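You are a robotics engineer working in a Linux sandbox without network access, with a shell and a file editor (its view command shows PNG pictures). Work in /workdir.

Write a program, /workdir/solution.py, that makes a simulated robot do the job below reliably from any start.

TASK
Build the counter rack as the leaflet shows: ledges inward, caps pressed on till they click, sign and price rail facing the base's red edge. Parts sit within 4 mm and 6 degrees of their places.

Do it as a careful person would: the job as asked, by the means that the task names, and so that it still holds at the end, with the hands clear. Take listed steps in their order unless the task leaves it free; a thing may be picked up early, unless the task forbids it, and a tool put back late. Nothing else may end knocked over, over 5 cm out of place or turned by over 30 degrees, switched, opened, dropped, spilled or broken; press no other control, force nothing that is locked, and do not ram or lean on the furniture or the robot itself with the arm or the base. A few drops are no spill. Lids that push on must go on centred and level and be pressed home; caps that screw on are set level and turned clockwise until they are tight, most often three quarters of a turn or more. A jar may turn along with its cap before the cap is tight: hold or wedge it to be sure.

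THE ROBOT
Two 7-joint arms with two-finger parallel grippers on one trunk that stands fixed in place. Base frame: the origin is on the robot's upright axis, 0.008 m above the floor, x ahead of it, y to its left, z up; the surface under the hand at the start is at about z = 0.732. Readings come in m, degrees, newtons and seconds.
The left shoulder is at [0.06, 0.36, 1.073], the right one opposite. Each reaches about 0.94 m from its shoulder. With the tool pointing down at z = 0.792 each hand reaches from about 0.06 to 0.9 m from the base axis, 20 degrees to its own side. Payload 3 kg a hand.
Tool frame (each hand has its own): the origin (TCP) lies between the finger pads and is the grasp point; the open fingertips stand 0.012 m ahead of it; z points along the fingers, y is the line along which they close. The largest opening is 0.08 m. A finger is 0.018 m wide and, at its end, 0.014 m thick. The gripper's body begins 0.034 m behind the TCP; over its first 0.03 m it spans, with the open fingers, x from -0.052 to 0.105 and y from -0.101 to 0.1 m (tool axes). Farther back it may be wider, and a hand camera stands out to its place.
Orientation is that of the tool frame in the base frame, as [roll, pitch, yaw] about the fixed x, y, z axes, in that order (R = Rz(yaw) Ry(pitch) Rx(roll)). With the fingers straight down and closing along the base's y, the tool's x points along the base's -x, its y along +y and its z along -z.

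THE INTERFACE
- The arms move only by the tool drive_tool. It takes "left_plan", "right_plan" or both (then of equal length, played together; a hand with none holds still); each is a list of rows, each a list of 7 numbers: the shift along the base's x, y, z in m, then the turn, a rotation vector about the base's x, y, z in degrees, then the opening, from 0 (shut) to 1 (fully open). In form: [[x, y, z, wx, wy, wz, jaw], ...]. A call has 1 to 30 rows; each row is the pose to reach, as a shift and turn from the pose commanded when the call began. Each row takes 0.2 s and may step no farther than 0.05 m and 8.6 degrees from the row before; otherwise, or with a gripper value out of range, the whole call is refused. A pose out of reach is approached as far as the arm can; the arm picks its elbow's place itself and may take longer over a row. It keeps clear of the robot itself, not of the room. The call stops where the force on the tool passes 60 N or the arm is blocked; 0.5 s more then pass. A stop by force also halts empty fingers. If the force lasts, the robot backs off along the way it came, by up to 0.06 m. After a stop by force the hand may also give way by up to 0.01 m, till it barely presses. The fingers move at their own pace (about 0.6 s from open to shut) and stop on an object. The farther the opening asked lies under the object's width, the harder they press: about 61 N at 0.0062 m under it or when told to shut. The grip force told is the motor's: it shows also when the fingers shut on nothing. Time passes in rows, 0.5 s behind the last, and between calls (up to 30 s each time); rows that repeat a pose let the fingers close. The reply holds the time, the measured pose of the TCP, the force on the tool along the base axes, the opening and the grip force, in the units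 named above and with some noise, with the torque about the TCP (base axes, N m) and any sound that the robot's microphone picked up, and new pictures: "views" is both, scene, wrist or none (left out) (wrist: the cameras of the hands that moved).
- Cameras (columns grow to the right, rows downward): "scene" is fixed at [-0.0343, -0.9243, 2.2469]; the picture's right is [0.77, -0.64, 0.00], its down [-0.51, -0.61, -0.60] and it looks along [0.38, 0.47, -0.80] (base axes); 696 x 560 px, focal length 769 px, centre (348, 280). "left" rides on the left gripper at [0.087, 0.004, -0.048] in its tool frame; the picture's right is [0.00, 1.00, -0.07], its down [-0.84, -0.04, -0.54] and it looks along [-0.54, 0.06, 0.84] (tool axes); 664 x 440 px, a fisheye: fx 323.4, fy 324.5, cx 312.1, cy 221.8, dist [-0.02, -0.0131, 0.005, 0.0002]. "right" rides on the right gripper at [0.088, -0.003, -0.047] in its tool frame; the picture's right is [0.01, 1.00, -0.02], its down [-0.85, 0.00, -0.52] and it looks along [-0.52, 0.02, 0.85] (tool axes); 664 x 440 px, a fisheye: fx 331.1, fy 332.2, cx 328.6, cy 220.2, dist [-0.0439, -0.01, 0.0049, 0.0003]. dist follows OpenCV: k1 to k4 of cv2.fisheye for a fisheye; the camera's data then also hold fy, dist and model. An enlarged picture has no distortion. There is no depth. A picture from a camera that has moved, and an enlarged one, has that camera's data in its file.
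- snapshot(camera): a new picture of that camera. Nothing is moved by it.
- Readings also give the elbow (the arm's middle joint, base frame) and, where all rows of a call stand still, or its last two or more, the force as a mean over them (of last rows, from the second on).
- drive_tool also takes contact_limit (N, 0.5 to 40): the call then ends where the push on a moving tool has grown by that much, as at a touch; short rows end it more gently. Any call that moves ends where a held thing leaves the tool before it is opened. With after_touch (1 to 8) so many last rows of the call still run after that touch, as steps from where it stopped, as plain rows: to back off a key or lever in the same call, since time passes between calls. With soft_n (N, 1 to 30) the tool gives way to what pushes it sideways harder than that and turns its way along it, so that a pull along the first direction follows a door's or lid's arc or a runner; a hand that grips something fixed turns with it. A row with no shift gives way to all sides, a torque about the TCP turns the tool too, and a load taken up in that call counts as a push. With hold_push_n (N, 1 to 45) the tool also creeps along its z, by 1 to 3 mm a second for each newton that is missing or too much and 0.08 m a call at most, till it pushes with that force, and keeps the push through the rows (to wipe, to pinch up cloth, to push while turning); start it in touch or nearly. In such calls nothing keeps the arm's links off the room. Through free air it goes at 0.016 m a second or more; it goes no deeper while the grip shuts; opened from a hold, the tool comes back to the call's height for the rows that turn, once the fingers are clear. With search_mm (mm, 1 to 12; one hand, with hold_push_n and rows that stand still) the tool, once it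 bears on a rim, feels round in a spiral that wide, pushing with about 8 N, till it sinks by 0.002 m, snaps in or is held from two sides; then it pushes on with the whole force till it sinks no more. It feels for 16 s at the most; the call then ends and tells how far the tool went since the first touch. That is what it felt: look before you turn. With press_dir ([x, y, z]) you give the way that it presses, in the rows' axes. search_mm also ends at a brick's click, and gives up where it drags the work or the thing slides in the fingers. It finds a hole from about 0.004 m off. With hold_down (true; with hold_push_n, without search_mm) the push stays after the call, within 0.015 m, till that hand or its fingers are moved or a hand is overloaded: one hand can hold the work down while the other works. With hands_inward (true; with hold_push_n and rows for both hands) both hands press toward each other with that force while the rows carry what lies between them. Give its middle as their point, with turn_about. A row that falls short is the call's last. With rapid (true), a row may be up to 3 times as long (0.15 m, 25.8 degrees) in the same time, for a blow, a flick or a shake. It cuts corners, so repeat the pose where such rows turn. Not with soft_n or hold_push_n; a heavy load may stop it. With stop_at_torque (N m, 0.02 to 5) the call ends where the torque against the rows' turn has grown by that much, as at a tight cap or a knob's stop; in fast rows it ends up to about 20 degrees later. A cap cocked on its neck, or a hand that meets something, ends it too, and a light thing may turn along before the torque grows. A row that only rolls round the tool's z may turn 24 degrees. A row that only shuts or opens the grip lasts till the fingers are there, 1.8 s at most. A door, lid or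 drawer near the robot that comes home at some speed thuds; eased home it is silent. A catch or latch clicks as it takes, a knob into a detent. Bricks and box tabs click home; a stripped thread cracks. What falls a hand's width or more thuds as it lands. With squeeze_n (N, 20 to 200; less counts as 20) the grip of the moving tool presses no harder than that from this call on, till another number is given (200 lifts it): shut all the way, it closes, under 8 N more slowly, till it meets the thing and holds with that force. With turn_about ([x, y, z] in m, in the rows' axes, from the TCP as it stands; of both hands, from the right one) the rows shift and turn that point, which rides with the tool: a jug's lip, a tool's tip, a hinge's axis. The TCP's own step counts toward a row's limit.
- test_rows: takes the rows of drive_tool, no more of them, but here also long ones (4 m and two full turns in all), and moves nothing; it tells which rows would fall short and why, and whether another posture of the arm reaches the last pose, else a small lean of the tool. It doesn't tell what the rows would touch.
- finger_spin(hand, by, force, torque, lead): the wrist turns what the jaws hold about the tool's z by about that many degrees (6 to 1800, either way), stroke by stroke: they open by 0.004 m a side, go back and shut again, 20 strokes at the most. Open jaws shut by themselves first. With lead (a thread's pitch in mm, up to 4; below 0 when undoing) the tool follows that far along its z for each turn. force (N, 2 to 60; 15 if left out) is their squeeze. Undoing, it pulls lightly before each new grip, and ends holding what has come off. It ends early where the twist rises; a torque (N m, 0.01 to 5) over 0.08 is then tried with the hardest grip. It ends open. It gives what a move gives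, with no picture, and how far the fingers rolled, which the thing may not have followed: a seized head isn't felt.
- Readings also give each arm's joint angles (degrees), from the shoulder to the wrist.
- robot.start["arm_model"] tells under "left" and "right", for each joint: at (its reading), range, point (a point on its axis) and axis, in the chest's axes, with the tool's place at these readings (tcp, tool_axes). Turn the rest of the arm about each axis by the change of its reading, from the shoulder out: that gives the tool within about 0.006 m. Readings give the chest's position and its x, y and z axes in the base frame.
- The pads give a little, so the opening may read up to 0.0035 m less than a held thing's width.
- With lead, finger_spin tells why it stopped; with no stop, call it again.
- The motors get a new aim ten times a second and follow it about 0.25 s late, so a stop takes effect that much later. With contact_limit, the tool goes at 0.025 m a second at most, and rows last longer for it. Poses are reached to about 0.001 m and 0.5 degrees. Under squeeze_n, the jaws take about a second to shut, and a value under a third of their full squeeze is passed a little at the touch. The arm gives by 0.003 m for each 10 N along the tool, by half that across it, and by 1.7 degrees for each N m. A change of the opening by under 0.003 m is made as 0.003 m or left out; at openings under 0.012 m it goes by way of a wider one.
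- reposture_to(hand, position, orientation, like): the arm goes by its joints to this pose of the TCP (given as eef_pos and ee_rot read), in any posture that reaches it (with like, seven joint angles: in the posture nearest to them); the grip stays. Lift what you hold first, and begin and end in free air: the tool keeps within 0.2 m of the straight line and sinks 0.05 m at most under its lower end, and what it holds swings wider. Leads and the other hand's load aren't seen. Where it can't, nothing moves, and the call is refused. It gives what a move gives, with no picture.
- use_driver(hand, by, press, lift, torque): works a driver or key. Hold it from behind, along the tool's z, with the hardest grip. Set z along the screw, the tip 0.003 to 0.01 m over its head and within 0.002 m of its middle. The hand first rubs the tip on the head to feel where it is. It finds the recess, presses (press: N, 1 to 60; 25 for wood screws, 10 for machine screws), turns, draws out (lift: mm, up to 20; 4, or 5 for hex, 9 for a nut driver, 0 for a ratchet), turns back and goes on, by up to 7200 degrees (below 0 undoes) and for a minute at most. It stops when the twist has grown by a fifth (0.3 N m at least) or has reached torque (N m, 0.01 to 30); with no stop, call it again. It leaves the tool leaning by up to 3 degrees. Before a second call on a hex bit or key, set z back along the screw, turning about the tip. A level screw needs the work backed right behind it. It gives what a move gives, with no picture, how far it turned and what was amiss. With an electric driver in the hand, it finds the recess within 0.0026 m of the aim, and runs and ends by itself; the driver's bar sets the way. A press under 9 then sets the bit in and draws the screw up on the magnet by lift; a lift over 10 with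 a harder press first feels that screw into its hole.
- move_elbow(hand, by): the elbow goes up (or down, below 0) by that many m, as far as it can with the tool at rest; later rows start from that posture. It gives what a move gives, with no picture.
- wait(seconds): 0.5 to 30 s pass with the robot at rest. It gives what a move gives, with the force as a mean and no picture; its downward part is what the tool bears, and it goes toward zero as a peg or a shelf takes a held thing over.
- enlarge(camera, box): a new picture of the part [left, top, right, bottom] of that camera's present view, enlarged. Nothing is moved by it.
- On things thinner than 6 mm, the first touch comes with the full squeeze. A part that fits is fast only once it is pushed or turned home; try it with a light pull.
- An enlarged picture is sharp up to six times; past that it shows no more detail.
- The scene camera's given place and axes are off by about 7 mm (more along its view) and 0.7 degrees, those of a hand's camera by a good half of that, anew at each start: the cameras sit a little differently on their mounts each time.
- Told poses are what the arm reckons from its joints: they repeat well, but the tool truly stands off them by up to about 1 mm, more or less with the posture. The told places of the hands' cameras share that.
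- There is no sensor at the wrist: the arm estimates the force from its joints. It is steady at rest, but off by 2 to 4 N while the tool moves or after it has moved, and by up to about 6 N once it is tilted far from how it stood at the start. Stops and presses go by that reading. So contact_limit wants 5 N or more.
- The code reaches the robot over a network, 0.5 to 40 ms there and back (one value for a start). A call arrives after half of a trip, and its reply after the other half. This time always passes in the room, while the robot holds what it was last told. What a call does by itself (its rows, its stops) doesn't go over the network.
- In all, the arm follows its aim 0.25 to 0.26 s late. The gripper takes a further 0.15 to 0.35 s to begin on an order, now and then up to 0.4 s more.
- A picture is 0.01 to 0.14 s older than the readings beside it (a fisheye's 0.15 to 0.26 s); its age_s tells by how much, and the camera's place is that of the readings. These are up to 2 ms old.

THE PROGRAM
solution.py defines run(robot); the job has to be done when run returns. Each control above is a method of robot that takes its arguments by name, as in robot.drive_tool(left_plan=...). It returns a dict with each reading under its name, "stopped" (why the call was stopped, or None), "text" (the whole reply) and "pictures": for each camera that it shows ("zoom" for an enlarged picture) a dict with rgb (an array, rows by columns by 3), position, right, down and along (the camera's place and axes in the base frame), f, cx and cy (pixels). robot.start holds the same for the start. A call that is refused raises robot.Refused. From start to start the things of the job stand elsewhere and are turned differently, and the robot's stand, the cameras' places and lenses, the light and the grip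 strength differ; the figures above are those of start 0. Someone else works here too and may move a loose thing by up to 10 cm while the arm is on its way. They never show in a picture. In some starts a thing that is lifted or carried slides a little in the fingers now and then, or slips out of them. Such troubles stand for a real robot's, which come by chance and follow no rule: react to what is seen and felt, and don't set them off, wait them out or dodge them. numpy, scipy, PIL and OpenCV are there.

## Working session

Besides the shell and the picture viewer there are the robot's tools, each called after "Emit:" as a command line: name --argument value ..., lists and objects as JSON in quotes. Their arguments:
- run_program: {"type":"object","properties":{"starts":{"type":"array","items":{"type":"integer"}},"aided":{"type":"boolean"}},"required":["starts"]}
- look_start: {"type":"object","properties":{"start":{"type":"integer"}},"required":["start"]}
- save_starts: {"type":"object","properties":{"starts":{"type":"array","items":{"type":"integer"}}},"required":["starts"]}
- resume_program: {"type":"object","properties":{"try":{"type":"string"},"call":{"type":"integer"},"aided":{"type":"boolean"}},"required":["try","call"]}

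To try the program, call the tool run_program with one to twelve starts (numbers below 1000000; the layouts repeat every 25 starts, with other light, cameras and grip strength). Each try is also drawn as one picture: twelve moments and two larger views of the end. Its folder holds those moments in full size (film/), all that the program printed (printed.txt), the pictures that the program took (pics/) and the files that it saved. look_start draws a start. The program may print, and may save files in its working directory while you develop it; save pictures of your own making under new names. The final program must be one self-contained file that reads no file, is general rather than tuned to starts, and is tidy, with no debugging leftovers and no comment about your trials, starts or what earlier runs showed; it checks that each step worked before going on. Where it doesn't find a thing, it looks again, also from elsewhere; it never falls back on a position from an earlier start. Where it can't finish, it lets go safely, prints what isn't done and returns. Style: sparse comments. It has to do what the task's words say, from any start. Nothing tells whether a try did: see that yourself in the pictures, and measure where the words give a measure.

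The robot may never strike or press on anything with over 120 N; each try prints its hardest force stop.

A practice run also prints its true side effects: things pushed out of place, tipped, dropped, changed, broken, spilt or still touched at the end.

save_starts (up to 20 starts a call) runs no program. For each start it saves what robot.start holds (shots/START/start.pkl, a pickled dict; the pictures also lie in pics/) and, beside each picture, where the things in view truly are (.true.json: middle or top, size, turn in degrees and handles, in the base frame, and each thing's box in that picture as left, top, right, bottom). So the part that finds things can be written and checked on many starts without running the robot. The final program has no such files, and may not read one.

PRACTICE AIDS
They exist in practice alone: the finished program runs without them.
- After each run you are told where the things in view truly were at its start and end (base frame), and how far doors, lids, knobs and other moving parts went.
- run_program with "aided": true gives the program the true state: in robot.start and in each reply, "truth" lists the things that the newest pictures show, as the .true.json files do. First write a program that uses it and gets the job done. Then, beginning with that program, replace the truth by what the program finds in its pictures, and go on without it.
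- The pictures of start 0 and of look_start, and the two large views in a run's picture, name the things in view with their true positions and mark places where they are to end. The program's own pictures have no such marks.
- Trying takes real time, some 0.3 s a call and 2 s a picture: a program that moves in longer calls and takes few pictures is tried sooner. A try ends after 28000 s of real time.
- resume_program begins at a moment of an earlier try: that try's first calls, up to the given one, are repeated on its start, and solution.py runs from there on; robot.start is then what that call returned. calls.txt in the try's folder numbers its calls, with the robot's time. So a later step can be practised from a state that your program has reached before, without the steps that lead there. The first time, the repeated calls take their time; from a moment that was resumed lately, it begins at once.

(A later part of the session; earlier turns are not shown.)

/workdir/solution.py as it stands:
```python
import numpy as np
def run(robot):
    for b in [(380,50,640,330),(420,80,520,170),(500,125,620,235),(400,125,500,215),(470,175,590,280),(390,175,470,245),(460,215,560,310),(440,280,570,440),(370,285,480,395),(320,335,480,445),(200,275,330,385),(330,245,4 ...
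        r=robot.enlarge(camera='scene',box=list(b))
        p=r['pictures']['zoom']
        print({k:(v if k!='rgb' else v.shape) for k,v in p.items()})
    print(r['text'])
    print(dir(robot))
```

View /workdir/pics/m1.png

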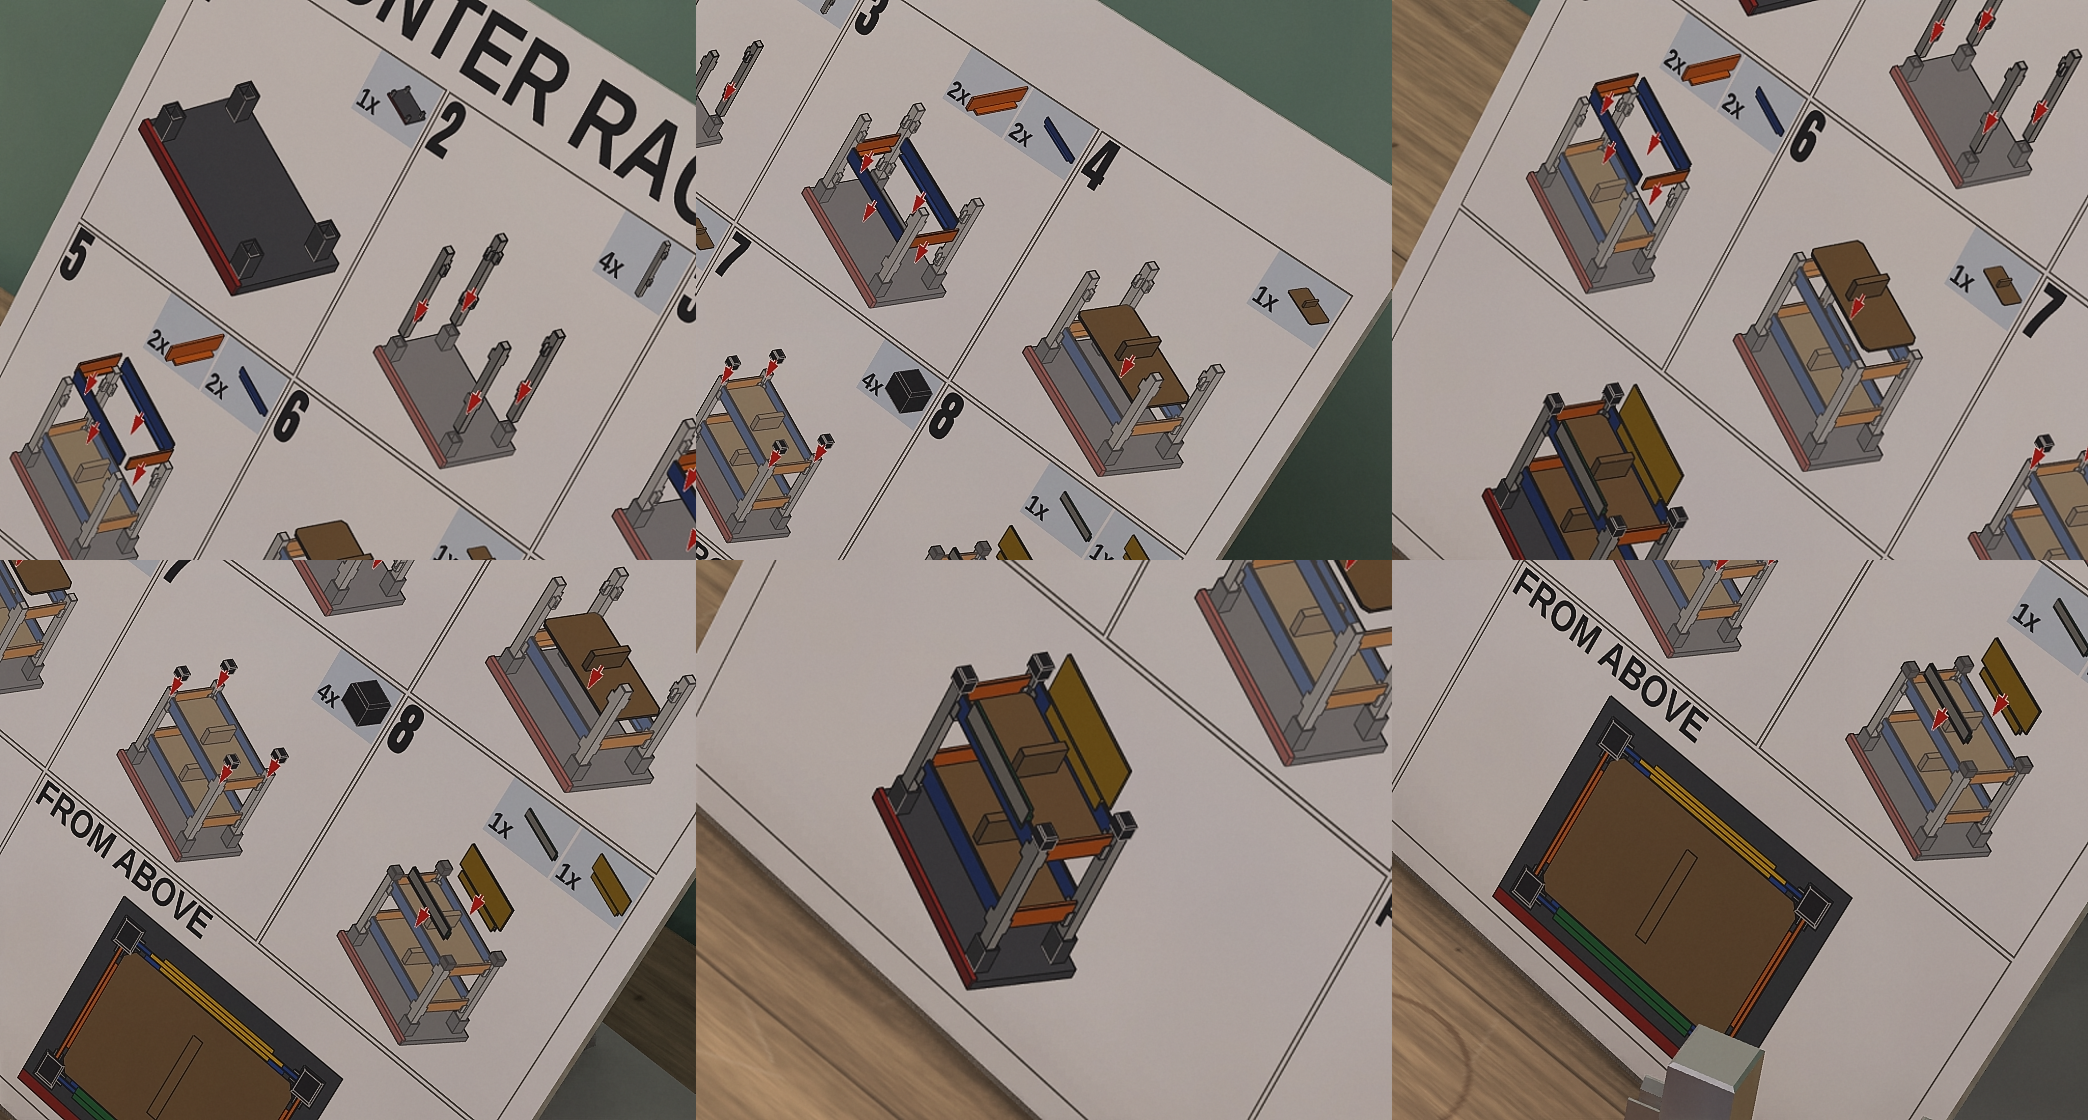

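View /workdir/pics/m2.png

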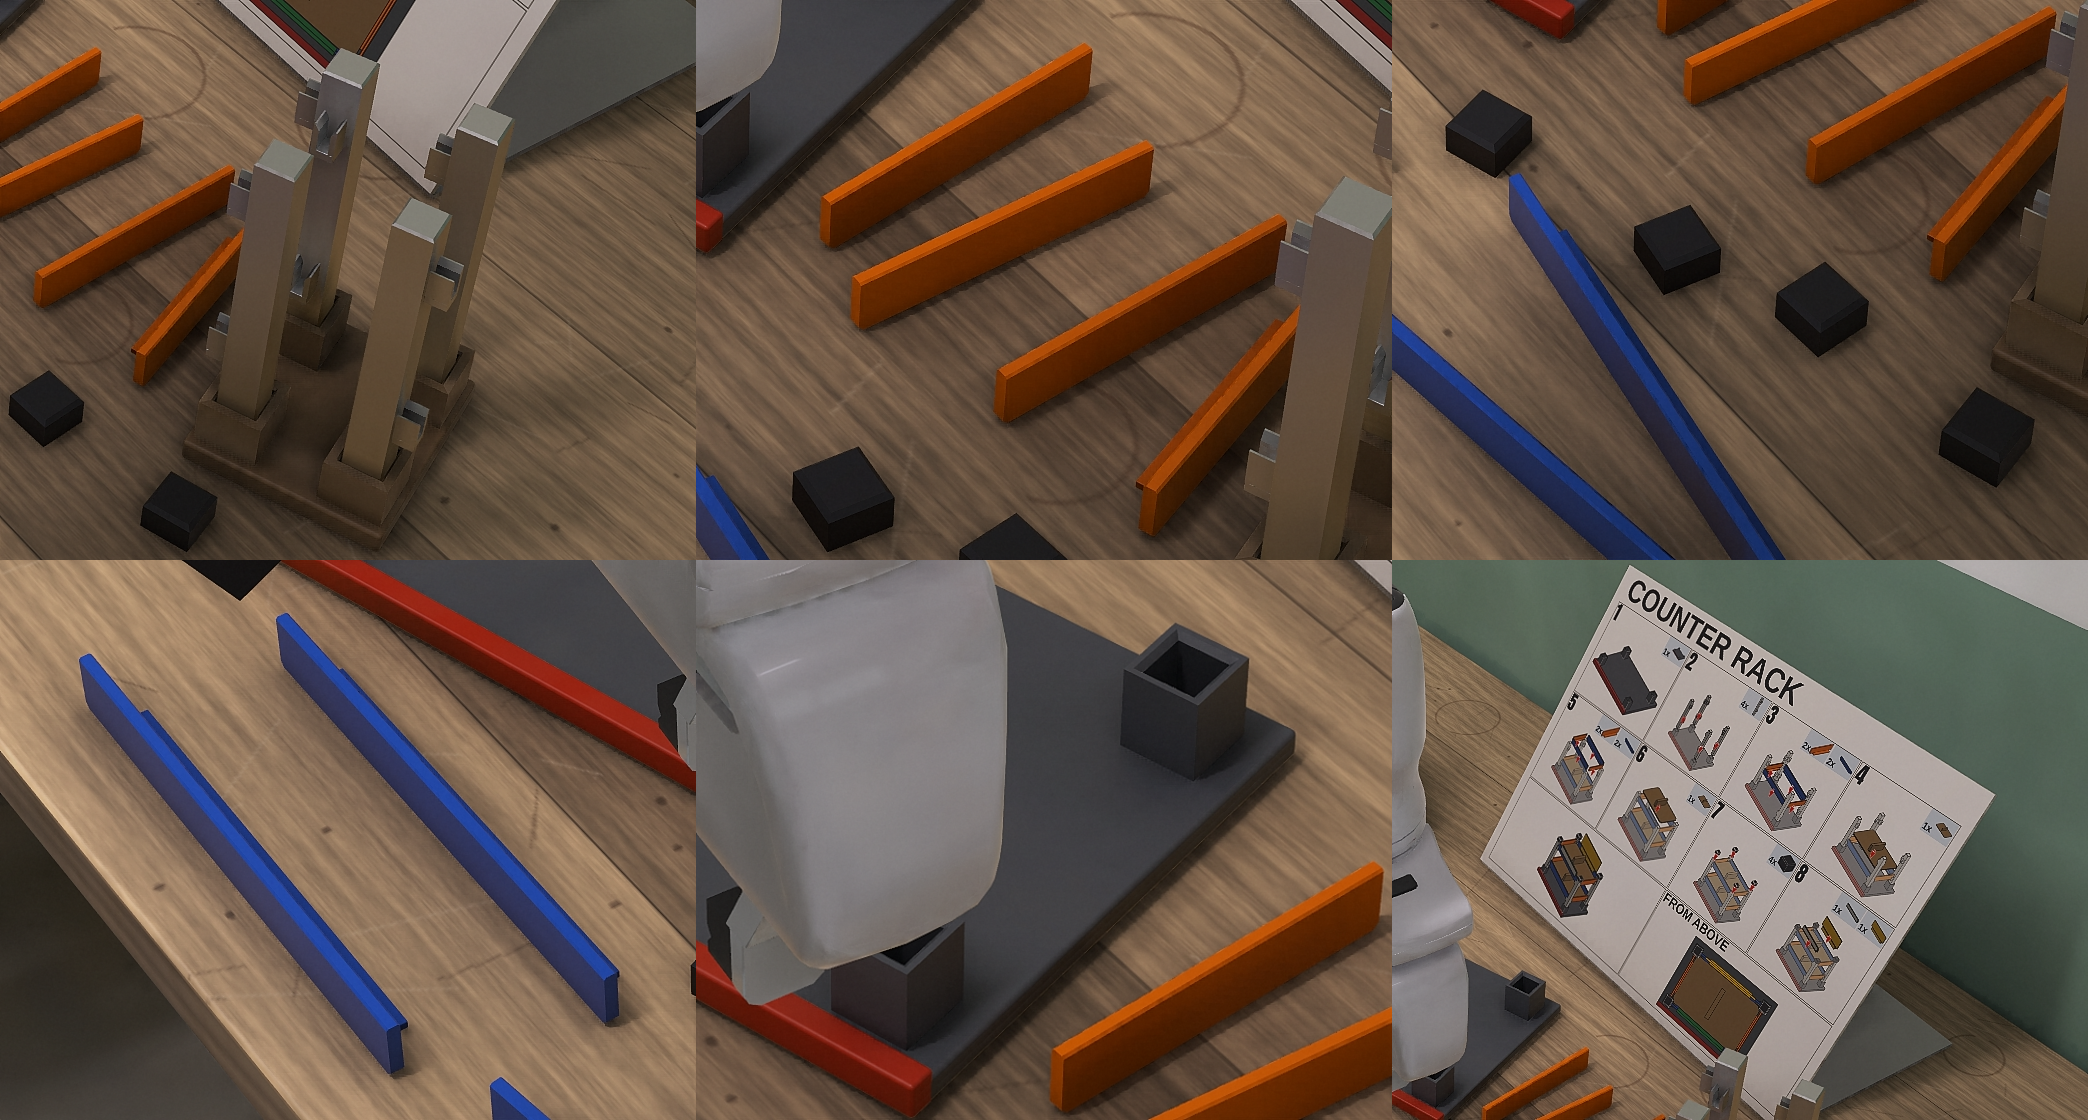

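```bash
cd /workdir; python3 - <<'E'
import json,glob,pickle
import numpy as np
for s in range(12):
    seen={}
    for f in glob.glob(f'/workdir/shots/{s}/pics/*.true.json'):
        for t in json.load(open(f))['things']:
            seen[(t['name'],tuple(t['centre']))]=t
    d=pickle.load(open(f'shots/{s}/start.pkl','rb'))
    print('---',s,d['left_eef_pos'],d['left_ee_rot'],d['right_eef_pos'],d['right_ee_rot'])
    o={}
    for k in sorted(seen):
        t=seen[k]; o.setdefault(k[0].split()[-2][:2]+k[0].split()[-1][:4],[]).append('(%.2f %.2f %d)'%(t['centre'][0],t['centre'][1],t['yaw']))
        if 'base' in k[0]: print(t['size'],t['foot_top_z'])
    print(' '.join(k+':'+''.join(v) for k,v in o.items()))
    for h in ('left','right'):
        p=d['pictures'][h]
        from scipy.spatial.transform import Rotation as Ro
        R=Ro.from_euler('xyz',d[h+'_ee_rot'],degrees=True).as_matrix()
        print(h,np.round(R.T@(p['position']-d[h+'_eef_pos']),4),np.round(R.T@p['along'],3),p['f'],p['rgb'].shape,end='; ')
    print()
E
```

```text
--- 0 [0.6581, 0.114, 0.9977] [-180.0, 0.0, -180.0] [0.5047, -0.3606, 1.0564] [180.0, 0.0, -179.9]
[0.281, 0.192, 0.042] [0.732, 0.775]
rabase:(0.76 -0.06 -96) prrail:(0.85 0.23 -94) lobeam:(0.53 -0.30 -100)(0.55 -0.06 -100)(0.58 -0.38 -114)(0.62 -0.08 -103) rapost:(0.70 -0.49 -7)(0.76 -0.49 83)(0.76 -0.55 -7) shboar:(0.69 0.18 -7)(0.72 0.35 -7) shbeam:(0.73 -0.41 -35)(0.74 -0.34 -2)(0.75 -0.31 -9)(0.76 -0.25 -1) hesign:(0.90 0.23 -94)
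left [ 0.0867  0.0052 -0.0472] [-0.539  0.055  0.841] 323.4 (440, 664, 3); right [ 0.0883 -0.0037 -0.0485] [-0.525  0.018  0.851] 331.1 (440, 664, 3); 
--- 1 [0.5892, 0.2697, 1.0433] [-180.0, 0.0, 180.0] [0.5678, -0.2301, 1.0686] [-180.0, 0.0, -180.0]
[0.274, 0.187, 0.041] [0.746, 0.787]
rabase:(0.76 0.09 -68) prrail:(0.89 0.39 70) lobeam:(0.56 0.02 -85)(0.61 -0.22 -77)(0.62 0.01 -85)(0.66 -0.24 -93) rapost:(0.80 -0.29 27)(0.85 -0.26 117)(0.88 -0.31 27) shboar:(0.64 0.31 6)(0.67 0.49 7) shbeam:(0.81 -0.12 2)(0.81 -0.07 9)(0.82 -0.17 5)(0.83 -0.22 23) hesign:(0.94 0.37 70)
left [ 0.093   0.0059 -0.0505] [-0.59   0.016  0.807] 316.3 (440, 664, 3); right [ 0.0888  0.003  -0.0478] [-0.526 -0.004  0.85 ] 332.8 (440, 664, 3); 
--- 2 [0.6706, 0.1404, 1.0228] [-180.0, 0.0, 180.0] [0.4592, -0.2617, 1.062] [180.0, 0.0, 180.0]
[0.269, 0.184, 0.04] [0.736, 0.777]
rabase:(0.75 0.04 -76) prrail:(0.84 0.39 57) lobeam:(0.56 0.08 -93)(0.58 -0.25 -91)(0.62 -0.28 -95)(0.63 0.00 -78) rapost:(0.83 -0.32 -1)(0.88 -0.32 89)(0.89 -0.38 -4) shboar:(0.62 0.46 -9)(0.66 0.27 5) shbeam:(0.79 -0.17 7)(0.80 -0.28 15)(0.81 -0.12 -2)(0.83 -0.22 7) hesign:(0.88 0.36 57)
left [ 0.0911 -0.0011 -0.0475] [-0.498 -0.055  0.866] 326.2 (440, 664, 3); right [ 0.0881 -0.0016 -0.0527] [-0.616 -0.021  0.788] 319.6 (440, 664, 3); 
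--- 3 [0.6492, 0.2185, 1.0093] [180.0, 0.0, 179.9] [0.518, -0.3553, 1.0377] [179.9, -0.1, 179.8]
[0.275, 0.188, 0.041] [0.737, 0.778]
rabase:(0.78 0.05 -90) prrail:(0.83 0.35 -89) lobeam:(0.56 -0.19 -88)(0.58 0.04 -88)(0.61 -0.23 -91)(0.63 0.05 -91) rapost:(0.80 -0.35 -16)(0.84 -0.43 -16)(0.85 -0.37 74) shboar:(0.66 0.44 2)(0.67 0.27 1) shbeam:(0.77 -0.30 -4)(0.79 -0.19 -4)(0.82 -0.24 -15)(0.82 -0.12 -11) hesign:(0.88 0.35 -89)
left [ 0.0856  0.0025 -0.0487] [-0.589  0.025  0.808] 340.5 (440, 664, 3); right [ 0.0842  0.0036 -0.0497] [-0.608  0.045  0.793] 328.5 (440, 664, 3); 
--- 4 [0.6251, 0.1706, 1.0431] [-180.0, 0.0, 180.0] [0.4888, -0.2389, 1.0366] [180.0, 0.0, -180.0]
[0.284, 0.194, 0.043] [0.736, 0.779]
rabase:(0.76 0.05 -85) prrail:(0.81 0.34 -91) lobeam:(0.56 0.09 -80)(0.58 -0.29 -99)(0.63 0.08 -81)(0.64 -0.29 -90) rapost:(0.83 -0.33 2)(0.89 -0.32 92)(0.90 -0.38 2) shboar:(0.66 0.43 -3)(0.66 0.27 6) shbeam:(0.79 -0.14 -4)(0.81 -0.21 2)(0.82 -0.17 2)(0.85 -0.25 4) hesign:(0.86 0.34 -91)
left [ 0.093   0.0048 -0.0475] [-0.597  0.045  0.801] 327.0 (440, 664, 3); right [ 0.0929  0.0048 -0.0521] [-0.567 -0.008  0.824] 318.1 (440, 664, 3); 
--- 5 [0.4937, 0.1863, 1.016] [-180.0, 0.0, 180.0] [0.5129, -0.3134, 1.0201] [-180.0, 0.0, 180.0]
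[0.285, 0.194, 0.043] [0.748, 0.791]
rabase:(0.81 0.09 -83) prrail:(0.80 0.40 97) lobeam:(0.56 0.01 -87)(0.60 -0.22 -93)(0.62 0.01 -98)(0.67 -0.22 -84) rapost:(0.80 -0.36 24)(0.84 -0.33 114)(0.88 -0.39 24) shboar:(0.64 0.49 -7)(0.66 0.30 5) shbeam:(0.83 -0.15 9)(0.84 -0.10 -1)(0.85 -0.19 17)(0.86 -0.24 11) hesign:(0.85 0.40 97)
left [ 0.0891  0.0049 -0.0478] [-0.606  0.069  0.793] 312.2 (440, 664, 3); right [ 0.0908 -0.0006 -0.0464] [-0.541  0.001  0.841] 332.3 (440, 664, 3); 
--- 6 [0.6619, 0.1732, 1.0112] [-180.0, 0.1, -180.0] [0.5717, -0.2811, 1.0835] [-180.0, 0.0, 180.0]
[0.276, 0.188, 0.041] [0.742, 0.783]
rabase:(0.75 0.03 -82) prrail:(0.81 0.33 -86) lobeam:(0.56 0.09 -93)(0.59 -0.28 -101)(0.62 0.01 -87)(0.66 -0.22 -87) rapost:(0.78 -0.34 -4)(0.83 -0.34 86)(0.84 -0.40 0) shboar:(0.65 0.44 9)(0.67 0.28 2) shbeam:(0.82 -0.18 13)(0.82 -0.28 6)(0.86 -0.22 3)(0.88 -0.13 -6) hesign:(0.86 0.34 94)
left [ 0.0916 -0.0039 -0.0455] [-0.546 -0.063  0.836] 298.7 (440, 664, 3); right [ 0.0872 -0.0016 -0.0465] [-0.62   0.063  0.782] 343.9 (440, 664, 3); 
--- 7 [0.5151, 0.0993, 1.1049] [180.0, 0.0, -180.0] [0.2967, -0.7068, 1.0245] [180.0, 0.0, -179.9]
[0.271, 0.185, 0.041] [0.744, 0.784]
rabase:(0.79 -0.03 -82) prrail:(0.87 0.28 -83) lobeam:(0.57 -0.05 -91)(0.58 -0.28 -92)(0.61 0.01 -92)(0.64 -0.31 -80) rapost:(0.75 -0.44 35)(0.79 -0.41 125)(0.83 -0.46 30) shboar:(0.68 0.20 3)(0.69 0.42 -24) shbeam:(0.78 -0.29 -1)(0.79 -0.25 2)(0.80 -0.20 17)(0.82 -0.36 2) hesign:(0.92 0.28 -83)
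left [ 0.0934 -0.0046 -0.048 ] [-0.588  0.055  0.807] 324.9 (440, 664, 3); right [ 0.0897  0.0016 -0.0486] [-0.502  0.045  0.864] 328.5 (440, 664, 3); 
--- 8 [0.5592, 0.1235, 1.0812] [180.0, 0.1, -179.9] [0.5401, -0.3684, 1.0773] [-180.0, 0.0, -180.0]
[0.264, 0.18, 0.04] [0.738, 0.778]
rabase:(0.78 -0.03 -94) prrail:(0.86 0.22 91) lobeam:(0.57 -0.07 -88)(0.57 -0.34 -98)(0.62 -0.33 -100)(0.65 -0.06 -94) rapost:(0.77 -0.43 -19)(0.81 -0.50 -15)(0.81 -0.45 71) shboar:(0.66 0.19 0)(0.69 0.37 15) shbeam:(0.75 -0.18 0)(0.76 -0.32 -12)(0.77 -0.24 2)(0.89 -0.31 1) hesign:(0.91 0.23 91)
left [ 0.0908 -0.0044 -0.0455] [-0.51  -0.068  0.857] 310.3 (440, 664, 3); right [ 0.0902  0.0038 -0.0525] [-0.548 -0.008  0.837] 325.6 (440, 664, 3); 
--- 9 [0.5993, 0.1702, 1.0018] [180.0, 0.0, -180.0] [0.3078, -0.6992, 1.0221] [-180.0, 0.0, 180.0]
[0.286, 0.195, 0.043] [0.739, 0.782]
rabase:(0.75 -0.01 -90) prrail:(0.86 0.33 91) lobeam:(0.57 -0.03 -95)(0.60 -0.25 -107)(0.61 -0.02 -99)(0.66 -0.33 -87) rapost:(0.78 -0.42 37)(0.82 -0.39 127)(0.86 -0.43 37) shboar:(0.68 0.39 4)(0.69 0.23 -3) shbeam:(0.80 -0.23 -5)(0.81 -0.18 -4)(0.82 -0.28 0)(0.82 -0.33 -8) hesign:(0.91 0.33 -89)
left [ 0.085   0.0044 -0.0467] [-0.584 -0.016  0.812] 316.4 (440, 664, 3); right [ 0.0957 -0.0069 -0.0517] [-0.526  0.039  0.849] 311.7 (440, 664, 3); 
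--- 10 [0.6282, 0.1292, 1.0076] [-180.0, 0.0, 179.9] [0.514, -0.3766, 1.0869] [-180.0, 0.0, -179.9]
[0.271, 0.185, 0.041] [0.737, 0.777]
rabase:(0.76 -0.04 -83) prrail:(0.90 0.28 -122) lobeam:(0.56 -0.34 -89)(0.57 -0.04 -92)(0.61 -0.01 -91)(0.64 -0.28 -100) rapost:(0.76 -0.39 0)(0.82 -0.39 90)(0.83 -0.44 0) shboar:(0.70 0.23 -1)(0.73 0.41 -20) shbeam:(0.78 -0.28 15)(0.80 -0.23 2)(0.81 -0.19 2)(0.84 -0.32 5) hesign:(0.94 0.26 -122)
left [ 0.0935 -0.0023 -0.0505] [-0.51   0.001  0.86 ] 321.2 (440, 664, 3); right [ 0.0859 -0.007  -0.0476] [-0.555 -0.02   0.832] 323.2 (440, 664, 3); 
--- 11 [0.4087, 0.0379, 1.0773] [-180.0, 0.0, 180.0] [0.5239, -0.4225, 1.0512] [180.0, 0.0, 179.9]
[0.284, 0.194, 0.043] [0.747, 0.79]
rabase:(0.77 -0.05 -87) prrail:(0.88 0.22 108) lobeam:(0.53 -0.34 -101)(0.57 0.01 -85)(0.59 -0.37 -95)(0.61 -0.11 -103) rapost:(0.79 -0.44 16)(0.84 -0.43 106)(0.87 -0.48 16) shboar:(0.67 0.21 -8)(0.72 0.40 -42) shbeam:(0.77 -0.33 3)(0.77 -0.29 -11)(0.78 -0.23 10)(0.79 -0.37 2) hesign:(0.93 0.24 108)
left [ 0.0921  0.0058 -0.0492] [-0.585  0.004  0.811] 323.9 (440, 664, 3); right [ 0.0901  0.0017 -0.0485] [-0.505 -0.006  0.863] 319.2 (440, 664, 3); 
```

```bash
cd /workdir; mkdir -p dev; cat > dev/explib.py <<'E'
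import numpy as np, pickle, time
from scipy.spatial.transform import Rotation as Rot
DOWN=np.diag([-1.,1.,-1.])
def rz(a): return Rot.from_euler('z',a,degrees=True).as_matrix()
def ry(a): return Rot.from_euler('y',a,degrees=True).as_matrix()
def rx(a): return Rot.from_euler('x',a,degrees=True).as_matrix()
def ori(yaw=0,pitch=0,roll=0): return rz(yaw)@DOWN@ry(pitch)@rx(roll)
class X:
    def __init__(s,robot):
        s.r=robot; s.last=robot.start; s.log=[]
        s.cmd={h:s.pose(h) for h in ('left','right')}
        s.cam={}
        for h in ('left','right'):
            p=robot.start['pictures'].get(h) or robot.snapshot(camera=h)['pictures'][h]; t,R=s.pose(h)
            s.cam[h]=(R.T@(p['position']-t),R.T@np.stack([p['right'],p['down'],p['along']],1))
    def pose(s,h):
        return np.array(s.last[h+'_eef_pos']),Rot.from_euler('xyz',s.last[h+'_ee_rot'],degrees=True).as_matrix()
    def go(s,h,p,R,jaw=1,step=0.04,**kw):
        p=np.array(p,float)
        while True:
            p0,R0=s.cmd[h]
            d=p-p0; w=Rot.from_matrix(R@R0.T).as_rotvec(degrees=True)
            n=max(1,int(np.ceil(max(np.linalg.norm(d)/step,np.linalg.norm(w)/8))))
            m=min(n,30)
            rows=[list(d*i/n)+list(w*i/n)+[jaw] for i in range(1,m+1)]
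            s.last=s.r.drive_tool(**{h+'_plan':rows},**kw)
            s.cmd[h]=(p0+d*m/n,Rot.from_rotvec(w*m/n,degrees=True).as_matrix()@R0)
            if s.last['stopped']:
                print('STOP',s.last['stopped']); s.cmd[h]=s.pose(h); break
            if m==n: break
        t,Rm=s.pose(h)
        print(h,np.round(p,4),'err',np.round((t-p)*1e3,1),np.round(Rot.from_matrix(Rm@R.T).as_rotvec(degrees=True),2),s.last[h+'_joint angles'],s.last[h+'_contact_force'])
        return s.last
    def view(s,h,target,dist,R,**kw):
        c,Rc=s.cam[h]
        a=R@Rc[:,2]
        return s.go(h,np.array(target)-a*dist-R@c,R,**kw)
    def snap(s,h,box=None,tag=''):
        r=s.r.snapshot(camera=h) if box is None else s.r.enlarge(camera=h,box=box)
        p=dict(r['pictures'][h if box is None else 'zoom'])
        p['hand']=h;p['tag']=tag;p['zoom']=box
        p['poses']={k:s.pose(k) for k in ('left','right')}
        p['truth']=r.get('truth')
        s.log.append(p); return r
    def save(s): pickle.dump(s.log,open('log.pkl','wb'))
E
cat > dev/e1.py <<'E'
def run(robot):
    x=X(robot)
    r=x.go('left',[0.45,0.35,1.1],ori())
    print(r['text'])
    P=[0.835,-0.31,0.90]
    for yaw,pitch,d in [(0,32,.2),(0,0,.22),(60,10,.22),(-60,10,.22),(110,10,.22),(0,-25,.3)]:
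        x.view('right',P,d,ori(yaw,pitch))
        r=x.snap('right')
        r2=x.snap('right',[200,130,460,302])
    print(r.keys(),r['text'],r2['text'],{k:v for k,v in r2['pictures']['zoom'].items() if k!='rgb'},{k:v for k,v in r['pictures']['right'].items() if k!='rgb'})
    print(r.get('truth'))
    # look at the hand
    x.go('right',[0.55,-0.2,1.05],ori(),jaw=0.1)
    x.go('left',[0.5,0.3,1.1],ori(-90,-58))
    x.view('left',[0.52,-0.2,1.11],0.42,ori(-90,-58))
    x.snap('left');x.snap('left',[160,100,500,325])
    x.go('right',[0.55,-0.2,1.05],ori(-90),jaw=0.1)
    x.snap('left');x.snap('left',[160,100,500,325])
    x.snap('scene')
    x.save()
E
cat dev/explib.py dev/e1.py > solution.py
```

```text
(no output)
```

Emit:
run_program --starts '[1]' --aided true

```text
start 1: the program ran to its end; ended at 31 s after 28 calls; force stops 0; side effects: none; picture: runs/003_start1/film.png
truly, at the start (base frame, m): shelf board middle [0.671, 0.491, 0.763], turned 7.0 degrees; yellow header sign middle [0.936, 0.374, 0.796], turned 70.0 degrees; green price rail middle [0.89, 0.391, 0.777], turned 70.0 degrees; shelf board middle [0.641, 0.312, 0.763], turned 6.0 degrees; counter rack base middle [0.756, 0.088, 0.767], turned -68.0 degrees; long beam middle [0.624, 0.005, 0.758], turned -85.0 degrees; long beam middle [0.556, 0.02, 0.758], turned -85.0 degrees; short beam middle [0.815, -0.075, 0.758], turned 9.0 degrees; short beam middle [0.805, -0.118, 0.758], turned 2.0 degrees; short beam middle [0.823, -0.171, 0.758], turned 5.0 degrees; long beam middle [0.661, -0.244, 0.758], turned -93.0 degrees; long beam middle [0.606, -0.217, 0.758], turned -77.0 degrees; short beam middle [0.83, -0.216, 0.758], turned 23.0 degrees; rack post middle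 [0.846, -0.262, 0.843], turned 117.0 degrees; rack post middle [0.799, -0.286, 0.843], turned 27.0 degrees; rack post middle [0.881, -0.311, 0.843], turned 27.0 degrees
truly, at the end (base frame, m): shelf board middle [0.671, 0.491, 0.763], turned 7.0 degrees; yellow header sign middle [0.936, 0.374, 0.796], turned 70.0 degrees; green price rail middle [0.89, 0.391, 0.777], turned 70.0 degrees; shelf board middle [0.641, 0.312, 0.763], turned 6.0 degrees; counter rack base middle [0.756, 0.088, 0.767], turned -68.0 degrees; long beam middle [0.624, 0.005, 0.758], turned -85.0 degrees; long beam middle [0.556, 0.02, 0.758], turned -85.0 degrees; short beam middle [0.815, -0.075, 0.758], turned 9.0 degrees; short beam middle [0.805, -0.118, 0.758], turned 2.0 degrees; short beam middle [0.823, -0.171, 0.758], turned 5.0 degrees; long beam middle [0.661, -0.244, 0.758], turned -93.0 degrees; long beam middle [0.606, -0.217, 0.758], turned -77.0 degrees; short beam middle [0.83, -0.216, 0.758], turned 23.0 degrees; rack post middle [0.846, -0.262, 0.843], turned 117.0 degrees; rack post middle [0.799, -0.286, 0.843], turned 27.0 degrees; rack post middle [0.881, -0.311, 0.843], turned 27.0 degrees
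entre': [0.89, 0.391, 0.777], 'size': [0.157, 0.011, 0.025], 'yaw': 70.0, 'tilt': 0, 'foot_top_z': [0.764, 0.789]}, {'name': 'shelf board', 'centre': [0.641, 0.312, 0.763], 'size': [0.213, 0.124, 0.034], 'yaw': 6.0, 'tilt': 0, 'foot_top_z': [0.746, 0.78]}, {'name': 'counter rack base', 'centre': [0.756, 0.088, 0.767], 'size': [0.274, 0.187, 0.041], 'yaw': -68.0, 'tilt': 0, 'foot_top_z': [0.746, 0.787]}, {'name': 'long beam', 'centre': [0.624, 0.005, 0.758], 'size': [0.206, 0.016, 0.024], 'yaw': -85.0, 'tilt': 0, 'foot_top_z': [0.746, 0.77]}, {'name': 'long beam', 'centre': [0.556, 0.02, 0.758], 'size': [0.206, 0.016, 0.024], 'yaw': -85.0, 'tilt': 0, 'foot_top_z': [0.746, 0.77]}, {'name': 'short beam', 'centre': [0.815, -0.075, 0.758], 'size': [0.118, 0.016, 0.024], 'yaw': 9.0, 'tilt': 0, 'foot_top_z': [0.746, 0.77]}, {'name': 'short beam', 'centre': [0.805, -0.118, 0.758], 'size': [0.118, 0.016, 0.024], 'yaw': 2.0, 'tilt': 0, 'foot_top_z': [0.746, 0.77]}, {'name': 'short beam', 'centre': [0.823, -0.171, 0.758], 'size': [0.118, 0.016, 0.024], 'yaw': 5.0, 'tilt': 0, 'foot_top_z': [0.746, 0.77]}, {'name': 'long beam', 'centre': [0.661, -0.244, 0.758], 'size': [0.206, 0.016, 0.024], 'yaw': -93.0, 'tilt': 0, 'foot_top_z': [0.746, 0.77]}, {'name': 'long beam', 'centre': [0.606, -0.217, 0.758], 'size': [0.206, 0.016, 0.024], 'yaw': -77.0, 'tilt': 0, 'foot_top_z': [0.746, 0.77]}, {'name': 'short beam', 'centre': [0.83, -0.216, 0.758], 'size': [0.118, 0.016, 0.024], 'yaw': 23.0, 'tilt': 0, 'foot_top_z': [0.746, 0.77]}, {'name': 'rack post', 'centre': [0.846, -0.262, 0.843], 'size': [0.027, 0.027, 0.17], 'yaw': 117.0, 'tilt': 0, 'foot_top_z': [0.758, 0.927]}, {'name': 'rack post', 'centre': [0.799, -0.286, 0.843], 'size': [0.027, 0.027, 0.17], 'yaw': 27.0, 'tilt': 0, 'foot_top_z':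 [0.758, 0.927]}, {'name': 'rack post', 'centre': [0.881, -0.311, 0.843], 'size': [0.027, 0.027, 0.17], 'yaw': 27.0, 'tilt': 0, 'foot_top_z': [0.758, 0.927]}]
right [ 0.55 -0.2   1.05] err [-122.3   30.4   20.9] [ -0.11 -12.5   -0.11] [-7.4, -35.4, 35.5, 150.3, 18.9, 49.5, 13.7] [0.5, -1.5, -0.9]
left [0.5 0.3 1.1] err [0.2 0.5 0.6] [-0.2  -0.16  0.15] [53.1, -27.8, -60.3, 138.6, 38.1, 65.6, -112.4] [-0.4, -0.1, -4.7]
left [0.5075 0.1267 1.1317] err [ 0.1 -0.2  0.3] [-0.   -0.11 -0.03] [64.2, -22.1, -47.0, 137.1, 52.7, 51.5, -105.3] [-0.7, -0.1, -4.2]
right [ 0.55 -0.2   1.05] err [-121.7   31.2   21.1] [-12.3    0.2   -0.02] [-35.9, -40.9, 59.5, 137.2, 23.7, 72.0, 96.6] [-0.1, -2.9, -0.5]
```

```bash
cd /workdir; cut -c1-900 runs/003_start1/printed.txt; cut -c1-200 runs/003_start1/calls.txt | head -30; ls runs/003_start1 runs/003_start1/pics | grep -v json
```

```text
left [0.45 0.35 1.1 ] err [-0.2 -0.1 -1.2] [-0.1 -0.1 -0. ] [3.6, -29.3, -1.9, 143.6, -0.9, 65.5, 2.3] [2.2, 3.1, -2.5]
time_s: 1.6
left_eef_pos: [0.4498, 0.3499, 1.0988]
left_ee_rot: [-179.9, 0.1, 180.0]
left_contact_force: [2.2, 3.1, -2.5]
left_moment: [-0.36, 0.08, 0.2]
left_gripper_width: 0.0799
left_finger_force: 0.0
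left_joint angles: [3.6, -29.3, -1.9, 143.6, -0.9, 65.5, 2.3]
left_elbow: [-0.023, 0.368, 1.3891]
right_eef_pos: [0.5681, -0.2302, 1.0682]
right_ee_rot: [-180.0, 0.0, -180.0]
right_contact_force: [-0.5, -0.2, 0.8]
right_moment: [0.04, -0.05, 0.15]
right_gripper_width: 0.0799
right_finger_force: 0.0
right_joint angles: [9.2, -3.8, 5.0, 123.4, 0.4, 60.4, 14.1]
right_elbow: [0.119, -0.3432, 1.3941]
left joints allow a turn about the tool's z of: [270.0, -170.0]
chest position: [0.0002, -0.0, 1.0731]
chest axes: [[1.0, 0.0001, -0.0003], [-0.0001, 1.0, 0.0], [0.0003, 0.0, 1.0]]
right [ 0.8858 -0.3122  1.0124] err [-121.7   31.3   20.8] [  0.11 -12.5    0.16] [5.0, 56.8, 2.0, 33.5, 0.6, 109.1, 6.3] [1.4, -0.7, -2.2]
right [ 0.808  -0.3121  1.0392] err [-120.9   31.7   20.8] [  0.21 -12.3    0.12] [6.0, 9.0, 1.6, 112.2, -2.2, 46.6, 8.7] [0.4, -0.3, -0.5]
right [ 0.8356 -0.3132  1.0418] err [-122.    32.    21.6] [10.76 -5.97  0.09] [-0.1, 19.1, 7.4, 94.4, -0.5, 65.4, -53.0] [-0.7, -1.6, -2.1]
right [ 0.832  -0.3089  1.0418] err [-122.2   30.9   21.6] [-10.56  -6.3   -0.21] [13.4, 18.5, -6.5, 95.2, 0.0, 65.4, 67.5] [0.0, 0.4, -1.3]
right [ 0.8378 -0.3116  1.0418] err [-121.5   31.4   20.8] [ 1.152e+01  4.300e+00 -1.000e-02] [-5.4, 21.2, 13.9, 91.5, -3.0, 68.5, -101.3] [0.9, -2.3, 0.3]
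right [ 0.6847 -0.3117  1.0586] err [-122.3   30.7   21.2] [  0.08 -12.2   -0.05] [-18.6, -20.5, 30.3, 151.6, 12.2, 9.9, 2.2] [-0.7, -0.8, 2.3]
dict_keys(['stopped', 'text', 'taken', 'truth', 'pictures']) taken 2.36 times; it has an f, cx and cy of its own {'position': array([ 0.4629, -0.2772,  1.0646]), 'right': array([0.0073, 1.    , 0.0016]), 'down': array([ 0.3585, -0.0041,  0.9335]), 'along': array([ 0.9335, -0.0063, -0.3585]), 'f': 785.1, 'cx': 352.7, 'cy': 361.1, 'age_s': 0.212} {'position': array([ 0.4629, -0.2775,  1.0645]), 'right': array([0.0076, 1.    , 0.0017]), 'down': array([ 0.3586, -0.0043,  0.9335]), 'along': array([ 0.9335, -0.0065, -0.3586]), 'f': 332.8, 'cx': 337.4, 'cy': 227.0, 'fy': 334.0, 'dist': array([ 0.0237, -0.028 ,  0.0078,  0.0008]), 'model': 'fisheye', 'age_s': 0.182}
[{'name': 'shelf board', 'centre': [0.671, 0.491, 0.763], 'size': [0.213, 0.124, 0.034], 'yaw': 7.0, 'tilt': 0, 'foot_top_z': [0.746, 0.78]}, {'name': 'yellow header sign', 'centre': [0.936, 0.374, 0.796], 'size': [0.167, 0.011, 0.065], 'yaw': 70.0, 'tilt': 0, 'foot_top_z': [0.764, 0.828]}, {'name': 'green price rail', 'centre': [0.89, 0.391, 0.777], 'size': [0.157, 0.011, 0.025], 'yaw': 70.0, 'tilt': 0, 'foot_top_z': [0.764, 0.789]}, {'name': 'shelf board', 'centre': [0.641, 0.312, 0.763], 'size': [0.213, 0.124, 0.034], 'yaw': 6.0, 'tilt': 0, 'foot_top_z': [0.746, 0.78]}, {'name': 'counter rack base', 'centre': [0.756, 0.088, 0.767], 'size': [0.274, 0.187, 0.041], 'yaw': -68.0, 'tilt': 0, 'foot_top_z': [0.746, 0.787]}, {'name': 'long beam', 'centre': [0.624, 0.005, 0.758], 'size': [0.206, 0.016, 0.024], 'yaw': -85.0, 'tilt': 0, 'foot_top_z': [0.746, 0.77]}, {'name': 'long beam', 'centre
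right [ 0.55 -0.2   1.05] err [-122.3   30.4   20.9] [ -0.11 -12.5   -0.11] [-7.4, -35.4, 35.5, 150.3, 18.9, 49.5, 13.7] [0.5, -1.5, -0.9]
left [0.5 0.3 1.1] err [0.2 0.5 0.6] [-0.2  -0.16  0.15] [53.1, -27.8, -60.3, 138.6, 38.1, 65.6, -112.4] [-0.4, -0.1, -4.7]
left [0.5075 0.1267 1.1317] err [ 0.1 -0.2  0.3] [-0.   -0.11 -0.03] [64.2, -22.1, -47.0, 137.1, 52.7, 51.5, -105.3] [-0.7, -0.1, -4.2]
right [ 0.55 -0.2   1.05] err [-121.7   31.2   21.1] [-12.3    0.2   -0.02] [-35.9, -40.9, 59.5, 137.2, 23.7, 72.0, 96.6] [-0.1, -2.9, -0.5]
1 1.6 s drive_tool
2 3.6 s drive_tool
3 3.6 s snapshot
4 3.7 s enlarge
5 6.1 s drive_tool
6 6.1 s snapshot
7 6.2 s enlarge
8 9.1 s drive_tool
9 9.1 s snapshot
10 9.1 s enlarge
11 12.7 s drive_tool
12 12.7 s snapshot
13 12.7 s enlarge
14 17.7 s drive_tool
15 17.7 s snapshot
16 17.7 s enlarge
17 21.3 s drive_tool
18 21.3 s snapshot
19 21.3 s enlarge
20 22.9 s drive_tool
21 26.0 s drive_tool
22 27.6 s drive_tool
23 27.6 s snapshot
24 27.6 s enlarge
25 30.6 s drive_tool
26 30.6 s snapshot
27 30.6 s enlarge
28 30.6 s snapshot
runs/003_start1:
calls.txt
film
film.png
log.pkl
pics
printed.txt
solution.py

runs/003_start1/pics:
000_left.png
000_right.png
000_scene.png
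003_right.png
004_zoom.png
007_right.png
008_zoom.png
010_right.png
011_zoom.png
014_right.png
015_zoom.png
018_right.png
019_zoom.png
021_right.png
022_zoom.png
027_left.png
028_zoom.png
031_left.png
032_zoom.png
033_scene.png
```

```bash
cd /workdir; python3 - <<'E'
s=open('dev/explib.py').read()
s=s.replace("""            if m==n: break
""","""            if np.linalg.norm(s.pose(h)[0]-s.cmd[h][0])>0.005:
                print('SHORT',[l for l in s.last['text'].split('\\n') if not l.startswith(('left_','right_','chest'))],[k for k in s.last if not k.startswith(('left_','right_','chest'))]); s.cmd[h]=s.pose(h); break
            if m==n: break
""")
open('dev/explib.py','w').write(s)
s=open('dev/e1.py').read()
s=s.replace("[(0,32,.2),(0,0,.22),(60,10,.22),(-60,10,.22),(110,10,.22),(0,-25,.3)]","[(0,0,.2),(60,0,.2),(120,0,.2),(-60,0,.2),(-120,0,.2),(0,-30,.26)]").replace("    print(r.get('truth'))\n","").replace("    print(r['text'])\n","")
open('dev/e1.py','w').write(s)
E
cat dev/explib.py dev/e1.py > solution.py
```

```text
(no output)
```

Emit:
run_program --starts '[1]'

```text
start 1: the program ran to its end; ended at 29 s after 28 calls; force stops 0; side effects: none; picture: runs/004_start1/film.png
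truly, at the start (base frame, m): shelf board middle [0.671, 0.491, 0.763], turned 7.0 degrees; yellow header sign middle [0.936, 0.374, 0.796], turned 70.0 degrees; green price rail middle [0.89, 0.391, 0.777], turned 70.0 degrees; shelf board middle [0.641, 0.312, 0.763], turned 6.0 degrees; counter rack base middle [0.756, 0.088, 0.767], turned -68.0 degrees; long beam middle [0.624, 0.005, 0.758], turned -85.0 degrees; long beam middle [0.556, 0.02, 0.758], turned -85.0 degrees; short beam middle [0.815, -0.075, 0.758], turned 9.0 degrees; short beam middle [0.805, -0.118, 0.758], turned 2.0 degrees; short beam middle [0.823, -0.171, 0.758], turned 5.0 degrees; long beam middle [0.661, -0.244, 0.758], turned -93.0 degrees; long beam middle [0.606, -0.217, 0.758], turned -77.0 degrees; short beam middle [0.83, -0.216, 0.758], turned 23.0 degrees; rack post middle [0.846, -0.262, 0.843], turned 117.0 degrees; rack post middle [0.799, -0.286, 0.843], turned 27.0 degrees; rack post middle [0.881, -0.311, 0.843], turned 27.0 degrees
truly, at the end (base frame, m): shelf board middle [0.671, 0.491, 0.763], turned 7.0 degrees; yellow header sign middle [0.936, 0.374, 0.796], turned 70.0 degrees; shelf board middle [0.641, 0.312, 0.763], turned 6.0 degrees; counter rack base middle [0.756, 0.088, 0.767], turned -68.0 degrees; long beam middle [0.624, 0.005, 0.758], turned -85.0 degrees; long beam middle [0.556, 0.02, 0.758], turned -85.0 degrees; short beam middle [0.815, -0.075, 0.758], turned 9.0 degrees; short beam middle [0.805, -0.118, 0.758], turned 2.0 degrees; short beam middle [0.823, -0.171, 0.758], turned 5.0 degrees; long beam middle [0.661, -0.244, 0.758], turned -93.0 degrees; long beam middle [0.606, -0.217, 0.758], turned -77.0 degrees; short beam middle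 [0.83, -0.216, 0.758], turned 23.0 degrees; rack post middle [0.846, -0.262, 0.843], turned 117.0 degrees; rack post middle [0.799, -0.286, 0.843], turned 27.0 degrees; rack post middle [0.881, -0.311, 0.843], turned 27.0 degrees; rack post middle [0.83, -0.347, 0.843], turned -63.0 degrees
left [0.45 0.35 1.1 ] err [-0.2 -0.1 -1.2] [-0.1 -0.1 -0. ] [3.6, -29.3, -1.9, 143.6, -0.9, 65.5, 2.3] [2.2, 3.1, -2.5]
right [ 0.8185 -0.3122  1.0222] err [-0.1  0.3  1.7] [0.1 0.  0. ] [3.0, 44.3, 0.9, 59.4, -0.5, 76.3, 3.8] [-0.1, -0.7, -1.2]
right [ 0.8286 -0.3254  1.0222] err [ 0.4 -0.1  0.1] [-0.22  0.01  0.  ] [-2.5, 47.9, 9.4, 53.9, -7.3, 78.7, -54.7] [1.3, -0.9, -0.1]
right [ 0.8451 -0.3232  1.0222] err [-0.1 -0.4 -0.4] [-0.05  0.09  0.2 ] [-3.8, 57.2, 16.7, 38.4, -14.0, 85.7, -113.7] [0.3, -2.0, -1.4]
right [ 0.8249 -0.2968  1.0222] err [-0.3  0.1 -0.5] [-0.05  0.09 -0.3 ] [8.9, 47.0, -7.5, 55.3, 5.6, 78.1, 62.8] [0.0, -0.3, -0.4]
right [ 0.8414 -0.2946  1.0222] err [ 0.  -0.4 -0.5] [ 0.  0. -0.] [15.2, 56.9, -25.7, 40.8, 21.4, 85.4, 118.7] [0.1, -2.6, 0.5]
right [ 0.7067 -0.3119  1.026 ] err [-0.7 -0.1 -0.4] [-0.35 -0.2  -0.  ] [18.1, 10.2, -14.0, 124.4, -1.3, 15.5, 6.0] [-0.2, -0.6, 0.1]
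dict_keys(['stopped', 'text', 'taken', 'pictures']) taken 2.36 times; it has an f, cx and cy of its own {'position': array([ 0.6052, -0.3092,  1.0225]), 'right': array([ 0.0063,  1.    , -0.0052]), 'down': array([0.4696, 0.0017, 0.8829]), 'along': array([ 0.8829, -0.0079, -0.4695]), 'f': 785.1, 'cx': 352.7, 'cy': 361.1, 'age_s': 0.207} {'position': array([ 0.6053, -0.3091,  1.0224]), 'right': array([ 0.0059,  1.    , -0.0054]), 'down': array([0.4696, 0.002 , 0.8829]), 'along': array([ 0.8829, -0.0076, -0.4696]), 'f': 332.8, 'cx': 337.4, 'cy': 227.0, 'fy': 334.0, 'dist': array([ 0.0237, -0.028 ,  0.0078,  0.0008]), 'model': 'fisheye', 'age_s': 0.21}
right [ 0.55 -0.2   1.05] err [-0.1 -0.2 -0.1] [-0.1 -0.4 -0.2] [25.9, -4.4, -7.6, 127.0, -1.0, 57.0, 19.0] [-0.9, -3.6, 0.2]
left [0.5 0.3 1.1] err [ 0.4  0.5 -0.2] [-0.2  -0.21 -0.06] [53.2, -27.7, -60.4, 138.6, 38.1, 65.7, -112.6] [-0.5, -0.7, -5.7]
left [0.5075 0.1267 1.1317] err [ 0.3 -0.6  0.5] [-0.   -0.11 -0.03] [64.2, -22.1, -47.0, 137.0, 52.7, 51.5, -105.2] [-1.2, 0.3, -3.1]
right [ 0.55 -0.2   1.05] err [0.1 0.  0.3] [-0.3  0.1 -0. ] [21.8, -4.1, -3.6, 126.5, -0.6, 57.7, 108.5] [1.8, -0.7, 0.7]
```

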